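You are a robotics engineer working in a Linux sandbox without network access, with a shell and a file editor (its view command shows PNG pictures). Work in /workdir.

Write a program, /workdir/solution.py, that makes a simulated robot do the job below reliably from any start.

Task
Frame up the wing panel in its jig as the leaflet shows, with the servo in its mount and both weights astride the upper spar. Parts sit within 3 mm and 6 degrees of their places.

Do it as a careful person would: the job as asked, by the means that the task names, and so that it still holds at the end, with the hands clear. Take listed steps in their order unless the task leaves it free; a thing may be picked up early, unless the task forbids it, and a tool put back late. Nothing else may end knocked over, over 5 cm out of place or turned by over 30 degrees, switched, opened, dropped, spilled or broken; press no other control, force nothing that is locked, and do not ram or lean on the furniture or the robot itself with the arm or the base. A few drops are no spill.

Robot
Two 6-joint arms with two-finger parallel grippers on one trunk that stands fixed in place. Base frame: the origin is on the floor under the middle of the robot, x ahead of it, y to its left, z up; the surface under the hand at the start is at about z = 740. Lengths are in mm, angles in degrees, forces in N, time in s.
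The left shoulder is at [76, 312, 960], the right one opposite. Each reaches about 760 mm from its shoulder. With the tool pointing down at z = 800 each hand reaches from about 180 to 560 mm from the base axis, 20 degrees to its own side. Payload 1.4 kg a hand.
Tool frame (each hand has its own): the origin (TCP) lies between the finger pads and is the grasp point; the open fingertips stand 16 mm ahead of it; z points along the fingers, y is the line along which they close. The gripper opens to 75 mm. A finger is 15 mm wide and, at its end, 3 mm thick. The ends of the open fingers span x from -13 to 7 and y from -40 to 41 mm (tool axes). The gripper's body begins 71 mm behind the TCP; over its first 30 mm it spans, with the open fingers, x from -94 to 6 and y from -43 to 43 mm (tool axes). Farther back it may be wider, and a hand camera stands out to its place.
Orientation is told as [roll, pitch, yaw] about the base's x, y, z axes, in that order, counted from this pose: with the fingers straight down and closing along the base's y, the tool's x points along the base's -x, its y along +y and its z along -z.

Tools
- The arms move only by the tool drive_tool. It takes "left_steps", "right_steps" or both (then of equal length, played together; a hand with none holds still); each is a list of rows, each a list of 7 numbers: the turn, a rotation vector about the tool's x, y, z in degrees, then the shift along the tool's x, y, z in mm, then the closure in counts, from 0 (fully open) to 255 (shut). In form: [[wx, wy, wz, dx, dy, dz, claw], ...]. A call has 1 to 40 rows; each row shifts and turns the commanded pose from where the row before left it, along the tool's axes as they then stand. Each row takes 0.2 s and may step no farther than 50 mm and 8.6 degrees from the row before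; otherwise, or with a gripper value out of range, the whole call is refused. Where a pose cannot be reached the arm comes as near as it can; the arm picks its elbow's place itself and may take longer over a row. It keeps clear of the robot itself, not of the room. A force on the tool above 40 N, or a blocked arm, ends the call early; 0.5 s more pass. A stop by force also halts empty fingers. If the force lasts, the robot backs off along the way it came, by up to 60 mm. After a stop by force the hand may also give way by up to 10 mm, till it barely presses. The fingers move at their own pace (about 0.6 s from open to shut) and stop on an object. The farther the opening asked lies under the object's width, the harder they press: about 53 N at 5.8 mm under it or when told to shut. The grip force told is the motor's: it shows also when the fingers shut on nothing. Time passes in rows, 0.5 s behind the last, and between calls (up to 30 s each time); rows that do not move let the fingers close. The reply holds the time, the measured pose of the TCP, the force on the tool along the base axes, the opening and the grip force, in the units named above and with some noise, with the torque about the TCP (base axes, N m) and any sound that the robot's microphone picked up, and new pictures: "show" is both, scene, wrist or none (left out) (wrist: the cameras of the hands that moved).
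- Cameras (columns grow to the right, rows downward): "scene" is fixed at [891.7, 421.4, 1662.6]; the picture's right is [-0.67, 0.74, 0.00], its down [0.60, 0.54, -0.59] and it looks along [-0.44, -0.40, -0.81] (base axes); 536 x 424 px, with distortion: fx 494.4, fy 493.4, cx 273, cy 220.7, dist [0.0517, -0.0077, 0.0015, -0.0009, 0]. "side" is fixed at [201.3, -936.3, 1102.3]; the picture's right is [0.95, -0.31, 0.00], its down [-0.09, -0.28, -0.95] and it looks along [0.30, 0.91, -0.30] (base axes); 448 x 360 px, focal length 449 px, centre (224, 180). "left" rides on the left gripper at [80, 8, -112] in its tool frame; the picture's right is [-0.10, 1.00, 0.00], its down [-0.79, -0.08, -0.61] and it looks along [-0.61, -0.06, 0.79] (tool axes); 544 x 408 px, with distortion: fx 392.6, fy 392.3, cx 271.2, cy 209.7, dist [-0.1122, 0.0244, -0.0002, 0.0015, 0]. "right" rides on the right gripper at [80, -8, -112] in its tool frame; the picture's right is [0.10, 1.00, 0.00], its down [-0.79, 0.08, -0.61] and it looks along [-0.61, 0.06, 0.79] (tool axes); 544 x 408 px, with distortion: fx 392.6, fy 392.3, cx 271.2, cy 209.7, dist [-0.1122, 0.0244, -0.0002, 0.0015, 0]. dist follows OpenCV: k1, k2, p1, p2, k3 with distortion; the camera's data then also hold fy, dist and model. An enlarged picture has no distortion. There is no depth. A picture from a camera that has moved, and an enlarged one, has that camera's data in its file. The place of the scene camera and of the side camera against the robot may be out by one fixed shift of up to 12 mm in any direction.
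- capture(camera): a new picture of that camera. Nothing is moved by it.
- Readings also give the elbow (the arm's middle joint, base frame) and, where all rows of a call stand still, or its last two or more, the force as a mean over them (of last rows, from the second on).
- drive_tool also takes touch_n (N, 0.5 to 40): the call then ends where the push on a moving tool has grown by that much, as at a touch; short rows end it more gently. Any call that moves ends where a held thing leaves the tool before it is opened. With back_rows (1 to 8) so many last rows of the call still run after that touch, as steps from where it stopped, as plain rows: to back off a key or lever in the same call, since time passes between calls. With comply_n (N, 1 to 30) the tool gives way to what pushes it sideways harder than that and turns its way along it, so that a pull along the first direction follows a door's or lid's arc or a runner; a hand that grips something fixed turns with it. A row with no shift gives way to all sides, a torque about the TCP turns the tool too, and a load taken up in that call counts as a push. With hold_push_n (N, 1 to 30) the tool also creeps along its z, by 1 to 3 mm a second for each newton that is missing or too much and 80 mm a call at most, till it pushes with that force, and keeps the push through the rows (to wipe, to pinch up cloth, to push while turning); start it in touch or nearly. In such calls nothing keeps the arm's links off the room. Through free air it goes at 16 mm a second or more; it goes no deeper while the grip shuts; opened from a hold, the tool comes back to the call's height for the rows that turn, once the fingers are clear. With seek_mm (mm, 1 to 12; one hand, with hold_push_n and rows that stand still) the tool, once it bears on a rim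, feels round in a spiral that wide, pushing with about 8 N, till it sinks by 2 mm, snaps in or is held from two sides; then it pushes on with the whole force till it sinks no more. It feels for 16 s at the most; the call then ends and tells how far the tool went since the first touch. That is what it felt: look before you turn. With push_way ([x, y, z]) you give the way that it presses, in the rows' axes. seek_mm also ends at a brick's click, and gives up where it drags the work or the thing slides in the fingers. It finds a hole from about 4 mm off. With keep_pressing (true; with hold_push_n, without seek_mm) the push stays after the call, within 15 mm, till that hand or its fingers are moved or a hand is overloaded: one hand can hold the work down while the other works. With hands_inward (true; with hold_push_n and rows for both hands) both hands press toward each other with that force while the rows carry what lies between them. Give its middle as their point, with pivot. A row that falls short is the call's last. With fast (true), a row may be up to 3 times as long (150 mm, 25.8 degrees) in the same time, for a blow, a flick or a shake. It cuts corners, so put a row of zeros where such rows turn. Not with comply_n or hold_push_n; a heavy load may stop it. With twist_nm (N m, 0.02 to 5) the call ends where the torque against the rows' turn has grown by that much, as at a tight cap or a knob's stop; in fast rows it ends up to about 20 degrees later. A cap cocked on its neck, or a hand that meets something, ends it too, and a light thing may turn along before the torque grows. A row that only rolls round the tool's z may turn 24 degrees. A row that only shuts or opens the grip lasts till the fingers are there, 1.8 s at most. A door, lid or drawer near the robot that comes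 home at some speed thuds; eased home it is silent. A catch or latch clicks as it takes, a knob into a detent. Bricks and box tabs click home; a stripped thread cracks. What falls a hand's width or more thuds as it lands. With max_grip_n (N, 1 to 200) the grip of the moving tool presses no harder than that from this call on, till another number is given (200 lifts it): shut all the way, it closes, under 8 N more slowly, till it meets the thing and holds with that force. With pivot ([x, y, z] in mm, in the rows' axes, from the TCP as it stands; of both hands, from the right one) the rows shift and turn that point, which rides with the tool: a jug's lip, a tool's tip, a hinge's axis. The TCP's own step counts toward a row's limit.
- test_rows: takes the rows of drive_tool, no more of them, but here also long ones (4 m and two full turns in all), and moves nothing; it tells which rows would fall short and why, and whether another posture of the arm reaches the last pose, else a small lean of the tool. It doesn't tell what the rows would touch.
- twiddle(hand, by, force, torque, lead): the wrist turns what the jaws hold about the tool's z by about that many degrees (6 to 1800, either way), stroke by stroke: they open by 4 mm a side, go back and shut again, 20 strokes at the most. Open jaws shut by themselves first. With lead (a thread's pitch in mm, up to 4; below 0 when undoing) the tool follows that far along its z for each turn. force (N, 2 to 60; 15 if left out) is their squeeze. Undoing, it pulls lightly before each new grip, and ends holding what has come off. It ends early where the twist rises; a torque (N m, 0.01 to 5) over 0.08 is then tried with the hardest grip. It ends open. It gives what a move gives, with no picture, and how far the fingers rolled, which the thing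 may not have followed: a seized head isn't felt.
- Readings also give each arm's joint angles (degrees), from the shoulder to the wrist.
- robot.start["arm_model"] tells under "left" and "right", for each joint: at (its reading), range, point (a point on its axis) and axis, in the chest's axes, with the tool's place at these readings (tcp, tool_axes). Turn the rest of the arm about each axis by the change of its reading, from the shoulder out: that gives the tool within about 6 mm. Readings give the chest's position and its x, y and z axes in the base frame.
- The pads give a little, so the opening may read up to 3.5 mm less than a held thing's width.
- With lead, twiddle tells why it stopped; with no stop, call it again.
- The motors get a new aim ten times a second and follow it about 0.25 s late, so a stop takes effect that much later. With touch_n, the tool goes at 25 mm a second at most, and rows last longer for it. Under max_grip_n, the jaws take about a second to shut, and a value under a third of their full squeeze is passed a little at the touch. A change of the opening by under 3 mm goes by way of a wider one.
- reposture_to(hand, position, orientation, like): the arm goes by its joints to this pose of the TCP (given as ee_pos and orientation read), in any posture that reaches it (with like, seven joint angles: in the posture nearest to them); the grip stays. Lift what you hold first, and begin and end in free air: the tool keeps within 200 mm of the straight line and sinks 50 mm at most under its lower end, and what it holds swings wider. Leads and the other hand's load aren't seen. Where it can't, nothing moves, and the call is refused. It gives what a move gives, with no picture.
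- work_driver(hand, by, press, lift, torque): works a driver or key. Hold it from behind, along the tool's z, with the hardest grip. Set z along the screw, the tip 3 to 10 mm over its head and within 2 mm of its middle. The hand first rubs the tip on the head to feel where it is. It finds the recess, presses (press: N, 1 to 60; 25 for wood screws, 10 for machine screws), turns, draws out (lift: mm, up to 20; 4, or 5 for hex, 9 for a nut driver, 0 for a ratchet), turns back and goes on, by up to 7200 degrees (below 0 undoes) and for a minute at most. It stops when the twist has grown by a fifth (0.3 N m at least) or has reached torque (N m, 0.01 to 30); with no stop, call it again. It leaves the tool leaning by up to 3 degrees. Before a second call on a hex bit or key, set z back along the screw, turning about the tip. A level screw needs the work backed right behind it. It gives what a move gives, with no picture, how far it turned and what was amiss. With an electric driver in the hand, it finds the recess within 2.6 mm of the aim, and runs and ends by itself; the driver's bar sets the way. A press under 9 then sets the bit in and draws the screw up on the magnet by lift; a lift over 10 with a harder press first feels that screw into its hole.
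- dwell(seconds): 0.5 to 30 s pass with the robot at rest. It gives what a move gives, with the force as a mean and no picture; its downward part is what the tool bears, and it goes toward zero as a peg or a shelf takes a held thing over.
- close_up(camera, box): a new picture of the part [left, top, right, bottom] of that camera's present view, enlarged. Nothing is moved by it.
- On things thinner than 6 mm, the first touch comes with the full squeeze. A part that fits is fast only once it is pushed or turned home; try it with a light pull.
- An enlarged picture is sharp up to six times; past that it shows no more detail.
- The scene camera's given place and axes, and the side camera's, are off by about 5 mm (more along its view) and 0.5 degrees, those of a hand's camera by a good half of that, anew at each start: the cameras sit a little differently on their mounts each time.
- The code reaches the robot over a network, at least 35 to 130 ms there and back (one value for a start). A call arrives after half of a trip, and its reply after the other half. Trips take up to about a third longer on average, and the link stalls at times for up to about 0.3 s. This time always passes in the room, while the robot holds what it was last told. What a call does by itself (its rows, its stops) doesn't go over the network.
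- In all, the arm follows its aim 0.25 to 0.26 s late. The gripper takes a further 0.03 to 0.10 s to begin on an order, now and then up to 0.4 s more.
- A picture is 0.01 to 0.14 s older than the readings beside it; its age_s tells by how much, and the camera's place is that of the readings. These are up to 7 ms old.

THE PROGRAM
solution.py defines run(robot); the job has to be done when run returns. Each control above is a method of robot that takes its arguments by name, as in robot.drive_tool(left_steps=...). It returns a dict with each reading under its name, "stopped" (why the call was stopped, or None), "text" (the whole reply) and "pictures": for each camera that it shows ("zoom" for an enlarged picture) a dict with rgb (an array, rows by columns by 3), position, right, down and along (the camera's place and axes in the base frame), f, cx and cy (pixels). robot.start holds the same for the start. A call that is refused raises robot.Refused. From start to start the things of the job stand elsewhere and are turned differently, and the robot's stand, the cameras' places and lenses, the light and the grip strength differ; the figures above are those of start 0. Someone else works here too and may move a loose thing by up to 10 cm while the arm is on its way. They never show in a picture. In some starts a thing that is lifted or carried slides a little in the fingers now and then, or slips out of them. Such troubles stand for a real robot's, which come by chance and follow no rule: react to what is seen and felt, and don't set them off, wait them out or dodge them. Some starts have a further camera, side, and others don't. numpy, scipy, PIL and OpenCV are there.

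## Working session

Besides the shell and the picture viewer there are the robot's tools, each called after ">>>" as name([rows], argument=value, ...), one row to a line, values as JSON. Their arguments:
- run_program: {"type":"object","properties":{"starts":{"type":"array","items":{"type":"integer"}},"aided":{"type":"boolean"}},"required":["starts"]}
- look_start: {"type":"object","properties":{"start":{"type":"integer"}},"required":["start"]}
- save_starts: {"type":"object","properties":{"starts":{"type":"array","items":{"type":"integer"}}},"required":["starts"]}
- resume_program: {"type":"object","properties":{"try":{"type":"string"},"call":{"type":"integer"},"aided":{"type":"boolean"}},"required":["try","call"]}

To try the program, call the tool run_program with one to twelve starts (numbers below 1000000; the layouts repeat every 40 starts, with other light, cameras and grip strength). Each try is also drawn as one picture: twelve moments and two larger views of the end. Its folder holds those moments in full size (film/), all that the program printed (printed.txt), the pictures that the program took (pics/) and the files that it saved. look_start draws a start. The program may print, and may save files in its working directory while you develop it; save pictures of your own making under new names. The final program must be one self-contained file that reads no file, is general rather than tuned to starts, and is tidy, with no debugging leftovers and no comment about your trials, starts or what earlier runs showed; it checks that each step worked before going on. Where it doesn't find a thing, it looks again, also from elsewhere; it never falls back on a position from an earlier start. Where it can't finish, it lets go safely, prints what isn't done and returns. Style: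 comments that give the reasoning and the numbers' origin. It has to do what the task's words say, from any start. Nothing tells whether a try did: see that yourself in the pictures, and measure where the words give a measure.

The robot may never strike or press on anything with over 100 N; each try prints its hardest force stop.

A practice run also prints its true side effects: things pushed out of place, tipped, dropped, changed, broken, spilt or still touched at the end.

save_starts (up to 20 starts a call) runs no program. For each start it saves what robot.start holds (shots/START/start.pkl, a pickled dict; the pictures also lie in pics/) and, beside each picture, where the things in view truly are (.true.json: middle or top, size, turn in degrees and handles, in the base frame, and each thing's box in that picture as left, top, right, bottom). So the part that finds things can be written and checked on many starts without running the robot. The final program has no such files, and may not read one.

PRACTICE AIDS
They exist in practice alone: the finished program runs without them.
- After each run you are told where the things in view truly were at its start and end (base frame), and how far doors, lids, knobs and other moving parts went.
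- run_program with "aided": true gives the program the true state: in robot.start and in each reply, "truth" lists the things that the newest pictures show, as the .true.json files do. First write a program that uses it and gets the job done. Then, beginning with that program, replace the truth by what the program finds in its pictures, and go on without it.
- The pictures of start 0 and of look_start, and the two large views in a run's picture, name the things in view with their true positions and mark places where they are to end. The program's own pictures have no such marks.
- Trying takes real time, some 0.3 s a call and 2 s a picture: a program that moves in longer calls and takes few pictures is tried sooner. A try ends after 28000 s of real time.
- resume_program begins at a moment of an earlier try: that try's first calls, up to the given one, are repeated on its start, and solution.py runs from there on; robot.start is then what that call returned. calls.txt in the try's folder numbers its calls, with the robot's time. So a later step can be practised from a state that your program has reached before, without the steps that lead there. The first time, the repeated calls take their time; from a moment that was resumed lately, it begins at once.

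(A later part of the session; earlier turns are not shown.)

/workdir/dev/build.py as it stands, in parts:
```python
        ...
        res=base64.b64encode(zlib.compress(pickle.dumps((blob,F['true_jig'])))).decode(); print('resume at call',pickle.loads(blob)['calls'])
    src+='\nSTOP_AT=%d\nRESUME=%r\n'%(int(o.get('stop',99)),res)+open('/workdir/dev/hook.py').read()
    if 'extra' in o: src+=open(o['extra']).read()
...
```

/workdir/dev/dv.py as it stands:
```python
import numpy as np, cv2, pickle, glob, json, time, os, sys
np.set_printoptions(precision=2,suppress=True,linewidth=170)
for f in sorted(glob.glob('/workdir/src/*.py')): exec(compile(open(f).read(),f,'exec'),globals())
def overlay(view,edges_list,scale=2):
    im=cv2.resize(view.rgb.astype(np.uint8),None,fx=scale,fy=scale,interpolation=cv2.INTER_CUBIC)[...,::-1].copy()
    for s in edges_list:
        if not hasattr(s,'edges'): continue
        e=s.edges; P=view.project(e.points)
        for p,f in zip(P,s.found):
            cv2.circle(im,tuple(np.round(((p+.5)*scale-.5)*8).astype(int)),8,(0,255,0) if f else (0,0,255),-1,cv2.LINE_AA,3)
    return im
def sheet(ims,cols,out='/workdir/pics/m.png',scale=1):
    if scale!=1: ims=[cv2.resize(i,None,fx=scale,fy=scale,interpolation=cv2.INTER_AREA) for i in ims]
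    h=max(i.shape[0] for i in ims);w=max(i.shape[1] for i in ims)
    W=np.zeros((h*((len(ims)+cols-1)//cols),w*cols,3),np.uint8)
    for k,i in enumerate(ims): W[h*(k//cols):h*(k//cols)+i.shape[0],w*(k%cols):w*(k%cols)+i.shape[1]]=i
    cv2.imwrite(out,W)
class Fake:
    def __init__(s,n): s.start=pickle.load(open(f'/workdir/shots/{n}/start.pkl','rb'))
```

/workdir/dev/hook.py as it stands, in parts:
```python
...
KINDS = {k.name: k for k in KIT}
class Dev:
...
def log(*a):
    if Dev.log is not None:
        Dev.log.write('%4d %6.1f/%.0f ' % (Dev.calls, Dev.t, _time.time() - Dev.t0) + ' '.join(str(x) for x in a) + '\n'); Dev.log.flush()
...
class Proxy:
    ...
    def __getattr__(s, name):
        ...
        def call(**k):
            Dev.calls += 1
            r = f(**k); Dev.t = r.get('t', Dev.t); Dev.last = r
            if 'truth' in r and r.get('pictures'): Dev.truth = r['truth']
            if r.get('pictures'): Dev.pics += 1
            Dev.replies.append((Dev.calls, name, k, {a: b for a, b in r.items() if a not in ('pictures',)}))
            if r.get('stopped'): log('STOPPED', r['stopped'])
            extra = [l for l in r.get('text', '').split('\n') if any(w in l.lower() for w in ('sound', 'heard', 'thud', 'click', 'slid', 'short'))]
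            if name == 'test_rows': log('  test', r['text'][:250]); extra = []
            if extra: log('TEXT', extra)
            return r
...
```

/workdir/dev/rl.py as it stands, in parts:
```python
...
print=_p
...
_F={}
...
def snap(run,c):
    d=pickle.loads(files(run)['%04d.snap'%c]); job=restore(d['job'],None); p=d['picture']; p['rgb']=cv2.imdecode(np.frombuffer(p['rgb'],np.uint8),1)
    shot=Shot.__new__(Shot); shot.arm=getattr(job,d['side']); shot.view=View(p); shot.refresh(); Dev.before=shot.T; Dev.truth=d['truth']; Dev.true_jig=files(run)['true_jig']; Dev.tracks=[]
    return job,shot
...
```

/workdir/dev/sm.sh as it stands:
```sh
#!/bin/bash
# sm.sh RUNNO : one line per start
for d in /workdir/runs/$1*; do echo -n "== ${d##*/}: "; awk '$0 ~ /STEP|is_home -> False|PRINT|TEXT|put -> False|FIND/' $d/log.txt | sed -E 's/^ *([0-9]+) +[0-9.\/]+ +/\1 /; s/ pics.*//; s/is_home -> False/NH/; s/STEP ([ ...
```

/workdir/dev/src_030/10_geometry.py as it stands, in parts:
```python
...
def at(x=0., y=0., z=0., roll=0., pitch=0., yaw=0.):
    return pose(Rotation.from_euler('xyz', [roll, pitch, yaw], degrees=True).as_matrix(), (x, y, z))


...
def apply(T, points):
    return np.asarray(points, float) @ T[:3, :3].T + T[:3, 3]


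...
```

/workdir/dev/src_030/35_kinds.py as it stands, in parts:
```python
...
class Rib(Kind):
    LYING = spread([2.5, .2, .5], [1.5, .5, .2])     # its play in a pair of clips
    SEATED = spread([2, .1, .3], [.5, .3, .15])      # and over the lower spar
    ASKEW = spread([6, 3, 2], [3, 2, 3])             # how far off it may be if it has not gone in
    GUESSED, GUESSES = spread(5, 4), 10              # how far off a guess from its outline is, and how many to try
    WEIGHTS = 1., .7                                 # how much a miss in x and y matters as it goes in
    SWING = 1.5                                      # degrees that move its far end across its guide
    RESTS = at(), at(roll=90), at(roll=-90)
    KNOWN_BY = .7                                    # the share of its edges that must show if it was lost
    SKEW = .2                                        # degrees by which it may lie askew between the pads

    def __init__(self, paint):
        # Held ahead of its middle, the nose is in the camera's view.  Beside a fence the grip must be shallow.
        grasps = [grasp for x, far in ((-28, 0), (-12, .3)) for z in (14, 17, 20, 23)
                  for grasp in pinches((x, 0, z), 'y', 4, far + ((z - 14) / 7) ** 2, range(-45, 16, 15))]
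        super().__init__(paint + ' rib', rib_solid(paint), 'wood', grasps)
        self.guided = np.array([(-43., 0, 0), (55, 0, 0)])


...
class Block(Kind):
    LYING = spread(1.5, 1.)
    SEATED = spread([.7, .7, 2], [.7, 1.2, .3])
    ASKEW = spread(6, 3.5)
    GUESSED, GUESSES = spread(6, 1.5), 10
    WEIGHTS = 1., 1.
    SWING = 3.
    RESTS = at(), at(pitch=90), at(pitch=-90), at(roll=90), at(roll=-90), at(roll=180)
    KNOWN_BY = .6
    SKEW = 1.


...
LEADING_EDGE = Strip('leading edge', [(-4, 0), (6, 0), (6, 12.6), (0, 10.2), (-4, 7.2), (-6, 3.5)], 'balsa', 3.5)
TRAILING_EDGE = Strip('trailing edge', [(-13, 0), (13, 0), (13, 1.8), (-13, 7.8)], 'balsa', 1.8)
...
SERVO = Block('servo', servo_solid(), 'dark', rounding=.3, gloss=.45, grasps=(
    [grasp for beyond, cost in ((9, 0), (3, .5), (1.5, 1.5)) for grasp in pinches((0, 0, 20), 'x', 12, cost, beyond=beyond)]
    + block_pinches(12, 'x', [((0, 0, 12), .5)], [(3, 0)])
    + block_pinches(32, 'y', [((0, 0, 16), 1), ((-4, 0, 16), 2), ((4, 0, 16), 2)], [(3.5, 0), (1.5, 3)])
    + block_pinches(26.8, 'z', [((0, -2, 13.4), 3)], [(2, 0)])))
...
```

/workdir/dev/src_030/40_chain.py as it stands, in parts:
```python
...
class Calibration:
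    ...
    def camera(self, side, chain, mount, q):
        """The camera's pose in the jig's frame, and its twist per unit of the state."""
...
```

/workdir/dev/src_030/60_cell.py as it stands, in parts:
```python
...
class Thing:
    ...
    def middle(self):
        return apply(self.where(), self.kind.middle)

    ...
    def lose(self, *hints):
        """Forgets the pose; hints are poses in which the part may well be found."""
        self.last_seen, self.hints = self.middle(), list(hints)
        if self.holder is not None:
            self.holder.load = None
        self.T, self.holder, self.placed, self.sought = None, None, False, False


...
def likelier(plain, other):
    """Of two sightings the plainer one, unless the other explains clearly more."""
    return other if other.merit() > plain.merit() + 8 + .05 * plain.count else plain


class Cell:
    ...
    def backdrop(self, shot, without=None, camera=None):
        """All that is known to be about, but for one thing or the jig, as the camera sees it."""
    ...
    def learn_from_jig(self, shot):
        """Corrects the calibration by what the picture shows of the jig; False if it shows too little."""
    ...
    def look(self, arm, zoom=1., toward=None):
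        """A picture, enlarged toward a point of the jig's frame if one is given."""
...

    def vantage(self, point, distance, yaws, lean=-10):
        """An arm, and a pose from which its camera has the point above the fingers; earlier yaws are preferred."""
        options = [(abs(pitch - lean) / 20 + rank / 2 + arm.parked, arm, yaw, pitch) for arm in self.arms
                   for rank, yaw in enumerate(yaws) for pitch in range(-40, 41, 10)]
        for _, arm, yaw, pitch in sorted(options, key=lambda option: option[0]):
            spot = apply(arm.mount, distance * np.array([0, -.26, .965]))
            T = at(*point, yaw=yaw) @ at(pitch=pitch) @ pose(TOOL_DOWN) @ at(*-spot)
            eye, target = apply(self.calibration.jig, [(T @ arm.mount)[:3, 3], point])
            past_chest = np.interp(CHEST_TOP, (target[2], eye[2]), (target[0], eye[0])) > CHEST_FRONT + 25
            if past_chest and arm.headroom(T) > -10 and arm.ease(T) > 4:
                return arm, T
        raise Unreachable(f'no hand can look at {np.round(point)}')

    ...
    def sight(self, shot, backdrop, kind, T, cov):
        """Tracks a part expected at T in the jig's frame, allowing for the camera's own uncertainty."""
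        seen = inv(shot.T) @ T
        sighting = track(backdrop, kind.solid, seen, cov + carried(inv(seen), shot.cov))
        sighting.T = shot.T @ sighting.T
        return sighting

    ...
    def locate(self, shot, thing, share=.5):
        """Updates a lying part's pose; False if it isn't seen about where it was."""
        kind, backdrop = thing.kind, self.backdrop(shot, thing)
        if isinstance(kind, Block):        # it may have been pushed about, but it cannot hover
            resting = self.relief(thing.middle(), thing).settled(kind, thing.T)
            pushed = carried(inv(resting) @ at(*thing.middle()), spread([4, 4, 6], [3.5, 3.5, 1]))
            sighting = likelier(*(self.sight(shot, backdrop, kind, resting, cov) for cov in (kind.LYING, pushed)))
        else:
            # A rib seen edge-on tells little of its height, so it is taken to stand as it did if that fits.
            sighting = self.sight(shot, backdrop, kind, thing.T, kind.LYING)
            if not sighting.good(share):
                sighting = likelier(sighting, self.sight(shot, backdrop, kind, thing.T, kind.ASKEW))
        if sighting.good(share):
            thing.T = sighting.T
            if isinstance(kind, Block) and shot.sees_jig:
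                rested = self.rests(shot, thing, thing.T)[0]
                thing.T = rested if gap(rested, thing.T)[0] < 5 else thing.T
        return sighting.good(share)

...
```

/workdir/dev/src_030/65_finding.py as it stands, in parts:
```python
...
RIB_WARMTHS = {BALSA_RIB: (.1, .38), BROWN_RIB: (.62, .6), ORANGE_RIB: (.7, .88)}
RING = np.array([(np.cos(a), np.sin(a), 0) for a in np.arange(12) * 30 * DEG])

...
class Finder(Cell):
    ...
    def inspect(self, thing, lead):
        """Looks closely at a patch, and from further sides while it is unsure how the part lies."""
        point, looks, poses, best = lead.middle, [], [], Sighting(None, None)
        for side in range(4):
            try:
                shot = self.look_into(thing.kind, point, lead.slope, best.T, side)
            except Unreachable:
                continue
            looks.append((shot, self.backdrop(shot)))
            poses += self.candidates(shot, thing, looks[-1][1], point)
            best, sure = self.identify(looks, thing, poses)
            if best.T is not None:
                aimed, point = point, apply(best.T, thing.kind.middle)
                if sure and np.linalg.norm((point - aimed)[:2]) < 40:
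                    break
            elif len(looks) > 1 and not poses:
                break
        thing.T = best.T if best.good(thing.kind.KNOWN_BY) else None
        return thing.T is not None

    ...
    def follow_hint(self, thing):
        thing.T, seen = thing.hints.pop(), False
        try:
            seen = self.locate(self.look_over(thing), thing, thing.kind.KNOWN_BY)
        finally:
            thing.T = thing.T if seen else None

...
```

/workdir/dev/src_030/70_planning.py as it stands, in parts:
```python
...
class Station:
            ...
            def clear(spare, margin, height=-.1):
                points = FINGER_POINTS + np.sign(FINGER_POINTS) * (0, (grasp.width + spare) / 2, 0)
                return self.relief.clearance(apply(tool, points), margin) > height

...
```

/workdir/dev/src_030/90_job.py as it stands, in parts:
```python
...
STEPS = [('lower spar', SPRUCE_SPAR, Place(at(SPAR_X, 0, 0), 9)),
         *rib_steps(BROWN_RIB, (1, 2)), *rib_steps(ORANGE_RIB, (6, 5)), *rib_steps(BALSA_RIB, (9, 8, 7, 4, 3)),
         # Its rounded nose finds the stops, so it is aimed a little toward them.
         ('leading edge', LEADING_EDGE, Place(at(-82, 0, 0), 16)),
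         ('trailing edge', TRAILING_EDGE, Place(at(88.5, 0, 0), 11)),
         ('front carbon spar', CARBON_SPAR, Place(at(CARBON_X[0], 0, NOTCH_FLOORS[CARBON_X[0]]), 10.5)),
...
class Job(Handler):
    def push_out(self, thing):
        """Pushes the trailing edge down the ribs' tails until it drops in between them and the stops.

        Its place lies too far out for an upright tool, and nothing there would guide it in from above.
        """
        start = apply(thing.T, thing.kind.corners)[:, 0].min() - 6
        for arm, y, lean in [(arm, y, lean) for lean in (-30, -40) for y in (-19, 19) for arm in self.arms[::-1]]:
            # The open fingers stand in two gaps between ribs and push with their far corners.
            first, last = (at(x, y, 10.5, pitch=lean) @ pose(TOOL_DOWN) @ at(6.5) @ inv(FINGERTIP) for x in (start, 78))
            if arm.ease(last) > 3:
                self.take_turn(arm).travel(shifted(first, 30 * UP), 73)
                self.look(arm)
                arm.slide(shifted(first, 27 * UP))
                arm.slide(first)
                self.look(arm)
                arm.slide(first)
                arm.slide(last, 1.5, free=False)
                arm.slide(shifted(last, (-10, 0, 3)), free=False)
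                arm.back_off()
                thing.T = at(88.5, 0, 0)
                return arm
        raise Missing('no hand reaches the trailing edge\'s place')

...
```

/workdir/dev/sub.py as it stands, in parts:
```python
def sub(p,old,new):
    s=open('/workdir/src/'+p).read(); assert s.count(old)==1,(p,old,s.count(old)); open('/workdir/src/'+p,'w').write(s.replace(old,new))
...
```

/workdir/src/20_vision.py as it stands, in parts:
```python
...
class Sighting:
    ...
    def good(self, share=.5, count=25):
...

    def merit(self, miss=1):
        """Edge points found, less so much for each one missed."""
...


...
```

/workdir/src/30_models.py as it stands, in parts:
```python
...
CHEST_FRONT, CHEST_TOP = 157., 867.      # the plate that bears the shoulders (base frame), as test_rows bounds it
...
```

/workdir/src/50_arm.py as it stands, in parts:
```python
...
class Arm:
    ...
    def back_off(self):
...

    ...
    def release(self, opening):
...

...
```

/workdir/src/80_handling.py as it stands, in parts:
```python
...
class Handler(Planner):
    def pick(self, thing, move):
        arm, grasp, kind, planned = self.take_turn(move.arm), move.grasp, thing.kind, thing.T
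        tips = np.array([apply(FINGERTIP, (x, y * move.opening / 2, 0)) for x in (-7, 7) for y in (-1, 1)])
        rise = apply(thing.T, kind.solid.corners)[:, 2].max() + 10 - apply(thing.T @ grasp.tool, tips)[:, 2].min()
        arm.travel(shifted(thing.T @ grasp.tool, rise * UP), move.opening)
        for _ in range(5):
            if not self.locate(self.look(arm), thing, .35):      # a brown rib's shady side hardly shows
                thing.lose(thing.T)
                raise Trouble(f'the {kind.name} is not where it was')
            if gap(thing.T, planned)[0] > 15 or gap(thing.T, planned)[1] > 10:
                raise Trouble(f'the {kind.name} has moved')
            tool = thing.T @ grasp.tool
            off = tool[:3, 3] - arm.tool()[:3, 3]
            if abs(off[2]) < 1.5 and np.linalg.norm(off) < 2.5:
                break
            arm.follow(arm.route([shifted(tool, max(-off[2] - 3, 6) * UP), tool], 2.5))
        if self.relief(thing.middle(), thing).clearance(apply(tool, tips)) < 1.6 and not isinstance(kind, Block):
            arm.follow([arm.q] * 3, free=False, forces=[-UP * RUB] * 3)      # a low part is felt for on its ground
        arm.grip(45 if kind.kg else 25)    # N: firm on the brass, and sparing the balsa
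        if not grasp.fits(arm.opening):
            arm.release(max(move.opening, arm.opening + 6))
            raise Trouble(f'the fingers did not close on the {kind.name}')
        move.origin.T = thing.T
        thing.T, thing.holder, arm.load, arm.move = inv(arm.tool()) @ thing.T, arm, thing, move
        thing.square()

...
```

```bash
cd /workdir; cat > dev/trev.py <<'EOF'
exec(open('/workdir/dev/rl.py').read())
import re
places={k.name:p for n,k,p in STEPS if k in (SERVO,LEADING_EDGE,TRAILING_EDGE)}
for run in sys.argv[1:]:
    out=[]
    for l in open('/workdir/runs/%s/log.txt'%run):
        m=re.match(r' *(\d+) .* locate (.) (servo|leading edge|trailing edge) True .*?\((\S+) (\S+) (\S+)\|',l)
        if m and np.linalg.norm(np.array(m.groups()[3:],float)-places[m[3]].T[:3,3])<2.5:
            job,shot=snap(run,int(m[1])); job.learn_from_jig(shot); kind=KINDS[m[3]]; P=places[m[3]].T
            th=min([t for t in job.things if t.kind is kind],key=lambda t:0); bd=job.backdrop(shot,th)
            a,b=(job.sight(shot,bd,kind,T,kind.SEATED) for T in (P,P@at(yaw=180)))
            out.append('%s%s %.0f(%.2f)/%.0f(%.2f)'%(m[3][0],m[2],a.merit(),a.share,b.merit(),b.share))
    print(run[-3:],' | '.join(out),flush=True); _F.clear()
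EOF
python3 dev/trev.py $(ls runs | grep 030_) 2>&1 | cut -c1-250; grep -h "identify" runs/030*/log.txt runs/027*/log.txt | grep -v None | awk '{for(i=1;i<=NF;i++) if($i=="margin") print $4,$(i+1),$(i+2),$(i+4)}' | sort | awk '{k=$1" "$2; a[k]=a[k]" "$4} END{for(k in a) print k":"a[k]}'
```

```text
120 ll 135(0.94)/-74(0.30) | tl 83(0.99)/-50(0.05) | sl 38(0.75)/22(0.65) | lr 160(0.94)/-71(0.32) | tr 79(0.99)/-36(0.04) | sl 70(0.96)/47(0.78)
123 lr 159(0.99)/-110(0.27) | tl 92(0.97)/-18(0.02) | sl 46(0.79)/26(0.68) | lr 154(0.96)/-71(0.32) | tr 90(1.00)/-36(0.03)
124 ll 104(0.82)/-56(0.34) | tl 85(0.98)/-18(0.02) | sl 40(0.76)/16(0.61) | lr 127(0.91)/-78(0.30) | tr 85(0.98)/-36(0.03) | sr 29(0.75)/19(0.66)
125 ll 99(0.84)/-65(0.32) | lr 166(0.99)/-101(0.29) | tl 82(0.98)/-36(0.03) | sl 49(0.84)/20(0.64) | lr 128(0.87)/-143(0.13) | tr 90(0.98)/-18(0.02) | sr 30(0.73)/21(0.65)
126 ll 93(0.80)/-70(0.31) | lr 149(0.96)/-155(0.19) | tl 95(0.97)/-36(0.03) | sl 42(0.78)/19(0.64) | lr 138(0.95)/-110(0.27) | tr 96(0.98)/-59(0.06) | sr 77(0.91)/51(0.77)
127 ll 93(0.79)/-62(0.33) | lr 130(1.00)/-85(0.32) | tl 81(0.99)/-18(0.02) | sl 50(0.83)/23(0.67) | ll 188(0.91)/-154(0.22) | tr 78(0.98)/-18(0.02) | sr 48(0.84)/29(0.69) | lr 162(0.96)/-69(0.32) | tr 79(0.99)/-36(0.04) | sr 35(0.78)/28(0.71)
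130 ll 102(0.81)/-74(0.30) | lr 127(1.00)/-77(0.34) | tl 78(0.94)/-36(0.03) | sl 38(0.75)/21(0.65) | lr 160(0.97)/-69(0.32) | tr 79(0.96)/-36(0.03) | sr 67(0.88)/52(0.80) | ll 147(1.00)/-85(0.32) | tr 83(0.98)/-55(0.06) | sl 67(0.90)/49(0.80) | lr 15
132 ll 108(0.83)/-60(0.33) | lr 144(0.99)/-116(0.26) | tl 78(0.96)/-36(0.04) | lr 35(0.60)/-177(0.05) | lr 63(0.71)/-96(0.31)
133 ll 133(0.89)/-58(0.34) | tl 81(0.96)/-54(0.05) | sl 43(0.79)/14(0.60) | lr 113(0.84)/-71(0.32) | ll 148(0.99)/-94(0.30) | tr 105(0.99)/-57(0.06) | sr 31(0.71)/20(0.63)
136 ll 117(0.87)/-45(0.37) | lr 140(1.00)/-98(0.30) | tl 94(0.99)/-52(0.08) | sr 59(0.88)/31(0.71) | ll 137(1.00)/-92(0.31) | tr 88(0.98)/-54(0.05) | sl 80(0.95)/59(0.83) | lr 167(0.97)/-70(0.32) | tr 89(0.99)/-56(0.06) | sl 79(0.94)/54(0.80) | lr 16
138 ll 118(0.86)/-60(0.34) | lr 140(0.95)/-165(0.17) | tl 84(0.99)/-36(0.04) | lr 140(0.92)/-157(0.11) | tr 90(0.99)/-36(0.03) | ll 142(0.98)/-119(0.25) | tr 91(0.99)/-53(0.07) | lr 123(0.87)/-176(0.06) | tr 90(0.99)/-52(0.05) | ll 171(1.00)/-117(0.2
139 ll 89(0.81)/-64(0.32) | lr 159(0.99)/-91(0.31) | tr 91(1.00)/-52(0.08) | sl 44(0.80)/25(0.67) | ll 158(1.00)/-97(0.30) | tr 85(0.97)/-18(0.02) | sr 27(0.75)/11(0.60)
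weight True: 0.87 0.88 0.92 0.94 0.94 0.95 0.95 0.95 0.95 0.95 0.96 0.96 0.96 0.96 0.96 0.96 0.96 0.96 0.96 0.97 0.97 0.97 0.98 0.98 0.98 0.98 0.98 0.98 0.99 0.99 0.99 0.99 0.99 0.99 1.00 1.00 1.00 1.00 1.00 1.00 1.00 1.00 1.00 0.91 0.93 0.98 0.92
mount False: 0.94
servo False: 0.61 0.63 0.84 0.84 0.86 0.86 0.86 0.87 0.89 0.82 0.83
weight False: 0.92 0.94 0.98 1.00 0.65
leading True: 0.83 0.95 0.96 0.97 0.86 0.95 0.99 1.00
trailing True: 0.83
leading False: 0.74
trailing False: 0.64 0.61
orange False: 0.75 0.02 0.03 0.04 0.37 0.73
servo True: 0.80 0.81 0.82 0.84 0.84 0.85 0.85 0.86 0.87 0.87 0.87 0.87 0.87 0.88 0.88 0.89 0.89 0.89 0.90 0.91 0.91 0.92 0.92 0.92 0.93 0.78 0.83 0.83 0.84 0.86
mount True: 0.88 0.90 0.91 0.91 0.92 0.94 0.95 0.96 0.97 0.98 0.99 0.99 1.00 1.00 1.00 1.00 1.00 1.00 1.00 1.00 1.00 1.00 0.95
orange True: 0.82
```

```bash
cd /workdir; cat > /tmp/e3.py <<'EOF'
exec(open('/workdir/dev/sub.py').read())
sub('35_kinds.py',"""    KNOWN_BY = .7                                    # the share of its edges that must show if it was lost
""","")
sub('35_kinds.py',"""    KNOWN_BY = .7
""","")
sub('35_kinds.py',"""    KNOWN_BY = .6
""","")
sub('65_finding.py',"best.good(thing.kind.KNOWN_BY)","best.good(KNOWN_BY)")
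sub('65_finding.py',"thing, thing.kind.KNOWN_BY)","thing, KNOWN_BY)")
sub('65_finding.py',"RING = np.array(","KNOWN_BY = .7                            # the share of its edges that a lost part must show; look-alikes reach .65\nRING = np.array(")
sub('60_cell.py',"""    def vantage(self, point""","""    def past_chest(self, camera, point):
        \"\"\"Whether a camera has a clear view of a point past the robot's chest.\"\"\"
        eye, target = apply(self.calibration.jig, [camera[:3, 3], point])
        return np.interp(CHEST_TOP, (target[2], eye[2]), (target[0], eye[0])) > CHEST_FRONT + 25

    def vantage(self, point""")
sub('60_cell.py',"""            eye, target = apply(self.calibration.jig, [(T @ arm.mount)[:3, 3], point])
            past_chest = np.interp(CHEST_TOP, (target[2], eye[2]), (target[0], eye[0])) > CHEST_FRONT + 25
            if past_chest and arm.headroom""","""            if self.past_chest(T @ arm.mount, point) and arm.headroom""")
sub('60_cell.py',"""                            self.sight(shot, backdrop, kind, thing.T, kind.ASKEW))
        if sighting.good(.6, 40):""","""                            self.sight(shot, backdrop, kind, thing.T, kind.ASKEW))
        if kind is SERVO:                  # it would fit the wrong way round as well
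            sighting = likelier(sighting, self.sight(shot, backdrop, kind, place.T @ at(yaw=180), kind.SEATED))
        if sighting.good(.6, 40):""")
sub('80_handling.py',"""            if not self.locate(self.look(arm), thing, .35):      # a brown rib's shady side hardly shows
                thing.lose""","""            shot = self.look(arm)          # a brown rib's shady side hardly shows, and the chest may hide a part
            if not self.locate(shot, thing, .35) and self.past_chest(shot.T, thing.middle()):
                thing.lose""")
sub('80_handling.py',"""            arm.release(max(move.opening, arm.opening + 6))
""","""            arm.release(max(move.opening, arm.opening + 6))
            if isinstance(kind, Block):    # it may lie otherwise than it seemed
                thing.lose()
""")
sub('90_job.py',"""                arm.back_off()
                if target.tipped is not None:""","""                arm.back_off()
                if target is arm.move.origin and isinstance(thing.kind, Block):      # it may lie otherwise than it seemed
                    return thing.lose()
                if target.tipped is not None:""")
EOF
python3 /tmp/e3.py; python3 - <<'EOF'
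s=open('/workdir/dev/hook.py').read()
s=s.replace("""            Dev.calls += 1
""","""            Dev.calls += 1
            if Dev.calls == 1150: raise Halt
""")
open('/workdir/dev/hook.py','w').write(s)
EOF
python3 dev/build.py; sed -n 1,200p dev/fake.py | head -120
```

```text
"""fake.py JX JY [seed=N] [skip=K] [drop=step:n] ... : runs solution.py (dev build) on an ideal stand-in"""
import sys, os, pickle, time
o=dict(a.split('=') for a in sys.argv[3:]); name=o.get('name','0'); os.makedirs('/workdir/runs/fake%s'%name,exist_ok=True); os.chdir('/workdir/runs/fake%s'%name)
import glob
src=''.join(open(f).read() for f in sorted(glob.glob('/workdir/src/*.py')))
exec(compile(src+'\nSTOP_AT=%d\nRESUME=""\n'%int(o.get('stop',99))+open('/workdir/dev/hook.py').read(),'solution','exec'),globals())
cv2.setNumThreads(1)
RGB=dict(unknown=(175,177,180),plate=(100,105,115),mat=(145,150,155),blue=(60,95,160),spruce=(225,190,120),balsa=(235,220,165),brown=(150,100,70),orange=(225,130,45),red=(185,45,45),brass=(205,170,50),black=(35,35,37),white=(230,230,230),robot=(30,30,30))
RGB=np.array([RGB[k] for k in PAINTS],float)
class Body:
    def __init__(s,kind,T):
        s.kind,s.T,s.hand=kind,T,None; s.pts=kind.solid.edge_points(4 if not isinstance(kind,Block) else 2)
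class Sim:
    class Refused(Exception): pass
    def __init__(s,jig,bodies):
        s.start=pickle.load(open('/workdir/shots/0/start.pkl','rb')); s.jig,s.bodies,s.t=jig,bodies,0; s.cal=Calibration(); s.arms={}; s.warned=set(); s.events={}
        for side in 'left','right':
            a=s.arms[side]=Arm(s,side,s.cal); a.load=None; a.free=a.q.copy(); a.cmd=a.q.copy()
    def true(s,a,q=None): return inv(s.jig)@a.chain.pose(s.cal.true_joints(a.side,a.chain,a.q if q is None else q))
    def where(s,b): return b.T if b.hand is None else s.true(b.hand)@b.T
    def relief(s,p,without):
        key=(tuple(np.round(p[:2]/20)),id(without),tuple(round(float(b.T[:3,3].sum()),1) if not b.hand else 0 for b in s.bodies))
        if s.events.get('key')!=key:
            r=Relief([(JIG,np.eye(4)),(MAT,np.eye(4))]+[(b.kind.solid,b.T) for b in s.bodies if b is not without and not b.hand],p); r.grown[0]=cv2.erode(r.grown[0],np.ones((5,5))); s.events.update(key=key,relief=r)
        return s.events['relief']
    def settle(s,b):
        r=s.relief(b.T[:3,3],b)
        if b.kind is TRAILING_EDGE and abs(b.T[0,3]-54)<4 and abs(b.T[1,3])<3: b.T=ON_TAILS.tipped.copy(); return
        for _,k,p in STEPS:
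            for w in p.ways(k):
                if k is b.kind and gap(w.T,b.T)[0]<5 and gap(w.T,b.T)[1]<5: b.T=w.T.copy(); return
        m=apply(b.T,b.kind.middle); R=b.T[:3,:3]; i=np.argmax(abs(R[2])); v=R[:,i]*np.sign(R[2,i]); c=np.cross(v,UP); R=turn(c/max(np.linalg.norm(c),1e-9)*np.arccos(min(v[2],1)))@R
        b.T=pose(R,m)@at(*-b.kind.middle); b.T=shifted(b.T,-UP*r.clearance(apply(b.T,b.pts)))
    def warn(s,what):
        if (what,Dev.calls) not in s.warned: s.warned.add((what,Dev.calls)); log('TEXT SIM',what)
    def drive_tool(s,left_steps=None,right_steps=None,max_grip_n=None):
        stopped=None
        for side,rows in ('left',left_steps),('right',right_steps):
            a=s.arms[side]
            for n,row in enumerate(rows or []):
                assert np.linalg.norm(row[:3])<=8.6 and np.linalg.norm(row[3:6])<=50 and len(rows)<=40 and 0<=row[6]<=255
                a.aim=a.aim@pose(turn(np.array(row[:3])*DEG),row[3:6]); a.cmd,miss=a.chain.solve(a.aim,a.cmd); s.t+=.2
                if miss>3: s.warn('out of reach')
                kg=a.load.kind.kg if a.load else 0; load,a.load=a.load,None
                a.free=np.clip(a.free,a.cmd-a.LAG,a.cmd+a.LAG); q=a.free-a.strain(a.free,UP*9.81*kg); a.load=load; T=s.true(a,q)
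                if T[2,3]<90:
                    r=s.relief(T[:3,3],a.load); near=min(s.bodies,key=lambda b:np.linalg.norm(b.T[:3,3]-T[:3,3]))
                    if a.load:
                        want=[w for _,k,p in STEPS if k is a.load.kind for w in p.ways(k)]+[a.move.place] if a.move else []
                        deep=-r.clearance(apply(T@a.load.T,a.load.pts))
                        snug=[w for w in want if w.snug and np.linalg.norm((w.T-s.true(a)@a.load.T)[:2,3])<7 and gap(w.T,T@a.load.T)[1]<22]
                        if deep>0:
                            before=s.true(a); T2=shifted(before,-UP*max(0,r.clearance(apply(before@a.load.T,a.load.pts))))
                            if snug: T2=shifted(snug[0].T,UP*max(0,(T@a.load.T-snug[0].T)[2,3]))@inv(a.load.T)
                            if T[2,3]<before[2,3]+.5 or snug:
                                q=a.chain.solve(s.jig@T2,q)[0]; q=q+q-s.cal.true_joints(side,a.chain,q); q=a.chain.solve(a.chain.pose(q)@inv(s.true(a,q))@T2,q)[0]; T=s.true(a,q)
                            else: s.warn('load scrapes')
                    fp=FINGER_POINTS+np.sign(FINGER_POINTS)*(0,a.opening/2+.3,0)
                    te=[b for b in s.bodies if b.kind is TRAILING_EDGE and not b.hand and 50<b.T[0,3]<80]
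                    if te and not a.load and a.opening>60 and T[2,3]<35 and apply(T,FINGERTIP[:3,3])[0]>65: te[0].T=at(88.5,0,0)
                    elif r.clearance(apply(T,fp))<-1.5 and not (te and a.opening>60): s.warn('fingers hit')
                B=apply(s.jig@T,BODY_POINTS)
                if ((B[:,0]<CHEST_FRONT)&(B[:,2]<CHEST_TOP)).any(): s.warn('chest hit')
                other=s.arms['left' if side=='right' else 'right']
                if np.linalg.norm(apply(T,HAND_OUTLINE[::4])[:,None]-apply(s.true(other),HAND_OUTLINE[::4]),axis=2).min()<25: s.warn('hands meet')
                a.q=q; want=np.interp(row[6],(0,80,160,215,255),(75,51.1,28,12.3,0))
                if a.load and want>a.opening+1:
                    b=a.load; b.T=s.where(b); b.hand=a.load=None; s.settle(b)
                if not a.load and want<a.opening-1:
                    for b in s.bodies:
                        if b.hand: continue
                        P=apply(inv(T)@b.T,b.kind.solid.edge_points(1.) if isinstance(b.kind,Block) else np.vstack([b.pts,apply(at(z=-6),b.pts[b.pts[:,2]>12])])) if np.linalg.norm(b.T[:3,3]-T[:3,3])<200 else np.zeros((0,3))
                        P=P[(P[:,0]<8)&(P[:,0]>-11-np.maximum(16-P[:,2],0)*.6)&(P[:,2]<16)&(P[:,2]>-20)&(abs(P[:,1])<a.opening/2+1)]
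                        if len(P)>3 and np.ptp(P[:,1])>want:
                            G=inv(T)@b.T; i=np.argmax(abs(G[1,:3])); v=G[:3,i]*np.sign(G[1,i]); C=pose(turn(np.cross(v,[0,1,0]))); c=P.mean(0); C=at(*c)@C@at(*-c); P=apply(C,P)
                            b.T=at(y=-(P[:,1].min()+P[:,1].max())/2)@C@G; b.hand=a; a.load=b; a.opening=np.ptp(P[:,1])-.4; s.events['since']=0; break
                if not a.load: a.opening=want
                elif T[2,3]>70 and s.drop(a.load):
                    b=a.load; b.T=s.where(b); b.hand=a.load=None; a.opening=0.
                    if isinstance(b.kind,Rib) or o.get('tumble'): b.T=b.T@at(*b.kind.middle)@(at(roll=90) if isinstance(b.kind,Rib) else at(pitch=90))@at(*-b.kind.middle)
                    s.settle(b); log('TEXT SIM dropped at',fmt(b.T)); stopped='stopped in row %d (%s hand): the held thing left the tool'%(n+1,side); a.aim=a.chain.pose(a.q); a.cmd=a.q.copy(); a.free=a.q.copy(); break
        s.t+=.6; r=dict(t=s.t,stopped=stopped,text='',pictures={})
        for side,a in s.arms.items():
            T=a.chain.pose(a.q); r.update({side+'_ee_pos':T[:3,3].tolist(),side+'_orientation':Rotation.from_matrix(T[:3,:3]@TOOL_DOWN).as_euler('xyz',degrees=True).tolist(),side+'_joint angles':np.insert(a.q,2,0).tolist(),side+'_gripper_width':a.opening,side+'_ft_force':[0,0,0],side+'_grip_force':25.*bool(a.load)})
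        return r
    def test_rows(s,left_steps=None,right_steps=None):
        assert len(left_steps or right_steps)<=40
        return dict(text='no row falls short',stopped=None,pictures={})
    def drop(s,b):
        if 'drop' in o and b.kind.name.startswith(o['drop'].split(':')[0]) and not s.events.get('dropped'):
            s.events['since']+=1
            if s.events['since']>int(o['drop'].split(':')[1]): s.events['dropped']=True; return True
    def close_up(s,camera,box):
        a=s.arms[camera]; k=544/(box[2]-box[0]); told=a.chain.pose(a.q)@a.mount; s.t+=.3
        p=dict(rgb=np.zeros((408,544,3)),f=a.lens['f']*k,cx=(a.lens['cx']-box[0])*k,cy=(a.lens['cy']-box[1])*k,position=told[:3,3],right=told[:3,0],down=told[:3,1],along=told[:3,2])
        v=View(dict(p,rgb=np.zeros((816,1088,3)),f=2*p['f'],cx=2*p['cx']+.5,cy=2*p['cy']+.5)); into=inv(s.true(a)@a.mount)
        things=[(MAT,np.eye(4)),(JIG,np.eye(4)),(CHEST,inv(s.jig))]+[(b.kind.solid,s.where(b)) for b in s.bodies]
        for h in s.arms.values(): things+=[(fingers_solid(h.opening),s.true(h)),(WRIST,s.true(h))]
        d=Drawing(v,[(a_,into@b_) for a_,b_ in things],into[:3,2]); col=RGB[d.paints]*np.exp(d.looks[:,1]-PAINT_LOOK[d.paints,1])[:,None]
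        im=cv2.resize(col.astype(np.float32)[d.face],(544,408),interpolation=cv2.INTER_AREA); p['rgb']=np.clip(im+np.random.default_rng(0).normal(0,1.5,im.shape),0,255).astype(np.uint8)
        truth=[dict(name=b.kind.name,centre=(apply(s.where(b),b.kind.middle)+s.jig[:3,3]).round(1).tolist(),yaw=round(heading(s.where(b))),tilt=round(tilt(s.where(b)))) for b in s.bodies]
        Dev.true_jig=s.jig[:3,3]
        return dict(t=s.t,stopped=None,text='',pictures=dict(zoom=p),truth=truth)
rng=np.random.default_rng(int(o.get('seed',0))); JX,JY=map(float,sys.argv[1:3])
order=[BALSA_RIB,ORANGE_RIB,BROWN_RIB,BALSA_RIB,BALSA_RIB,ORANGE_RIB,BALSA_RIB,BROWN_RIB,BALSA_RIB]
bodies=[Body(k,at(35,y,-14)) for k,y in zip(order,RACK_SLOTS)]+[Body(k,at(-35,y,-2,yaw=90)) for k,y in zip((SPRUCE_SPAR,CARBON_SPAR,SPRUCE_SPAR,CARBON_SPAR,LEADING_EDGE,TRAILING_EDGE),LANES)]
if 'le' in o: bodies[13].T=at(0,-505,-26,yaw=90+float(o['le']))
ys=rng.permutation([-150,-30,120,290])+rng.uniform(-25,25,4)
bodies+=[Body(k,at(rng.uniform(-180,-140),y,-14,yaw=rng.uniform(-180,180))) for k,y in zip((MOUNT,SERVO,WEIGHT,WEIGHT),ys)]
if 'side' in o: bodies[16].T=bodies[16].T@at(z=6,pitch=90*int(o['side']))@at(z=-12)
for key,i in ('mount',15),('servo',16),('weight',17):
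    if key in o: bodies[i].T=at(*eval(o[key]))
sim=Sim(at(JX,JY,766,yaw=float(o.get('yaw',0))),bodies)
if 'skip' in o:      # the first steps are done already
    K=int(o['skip']); _install=_Job.install
    def install(self,kind,place):
        if sum(t.placed for t in self.things)>=K: return _install(self,kind,place)
        th=[t for t in self.things if t.kind is kind and not t.placed][0]
        b=min([b for b in bodies if b.kind is kind and not hasattr(b,'done')],key=lambda b:0 if th.T is None else np.linalg.norm(b.T[:3,3]-th.T[:3,3])); b.T=place.T.copy(); b.done=True; th.T=place.T.copy(); th.placed=True
    _Job.install=install
```

```bash
cd /workdir; sed -i 's/brass=(205,170,50),black/brass=(205,170,50),bevel=(120,100,30),black/' dev/fake.py; (python3 dev/fake.py 417 -60 name=0 skip=15 servo=-220.9,93.7,-19.9,-149.2,89.8,41.1 > /tmp/f0.txt 2>&1 &) ; python3 dev/fake.py 467 -110 name=1 seed=3 2>&1 | tail -5; cat /tmp/f0.txt | tail; bash dev/sm.sh fake
```

```text
[460] The panel is framed up.
calls 460 pics 217 t 954 real 102
in place: 19 of 19
[32] Not done: orange rib in slot 5, balsa rib in slot 9, balsa rib in slot 8, balsa rib in slot 7, balsa rib in slot 4, balsa rib in slot 3, leading edge, trailing edge, front carbon spar, rear carbon spar, upper spar, servo mount, servo, weight by the root, weight by the tip
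calls 32 pics 21 t 59 real 7
in place: 4 of 19
== fake0: 32 NOT DONE;
== fake1: 21 S0;40 S1;56 TEXT SIM fingers hit;57 TEXT SIM fingers hit;58 S2;74 S3;93 S4;112 S5;129 TEXT SIM fingers hit;130 TEXT SIM fingers hit;131 S6;168 S7;205 S8;224 S9;240 S10;259 TEXT SIM fingers hit;261 S11;287 S12;304 S13;323 S14;342 S15;342 FIND;351 FIND;353 FIND;356 FIND;376 TEXT SIM fingers hit;396 S16;412 TEXT SIM fingers hit;414 S17;432 S18;460 The panel is framed up.;
```

```bash
cd /workdir; sed -i 's/th.T=place.T.copy(); th.placed=True$/th.T=place.T.copy(); th.placed=True; return True/' dev/fake.py; python3 dev/fake.py 417 -60 name=0 skip=15 servo=-220.9,93.7,-19.9,-149.2,89.8,41.1 2>&1 | tail -5; bash dev/sm.sh fake0
```

```text
[206] The panel is framed up.
calls 206 pics 82 t 413 real 61
in place: 19 of 19
== fake0: 21 S15;21 FIND;25 FIND;48 FIND;51 FIND;77 S16;146 TEXT SIM fingers hit;148 S17;173 S18;194 TEXT SIM fingers hit;206 The panel is framed up.;
```

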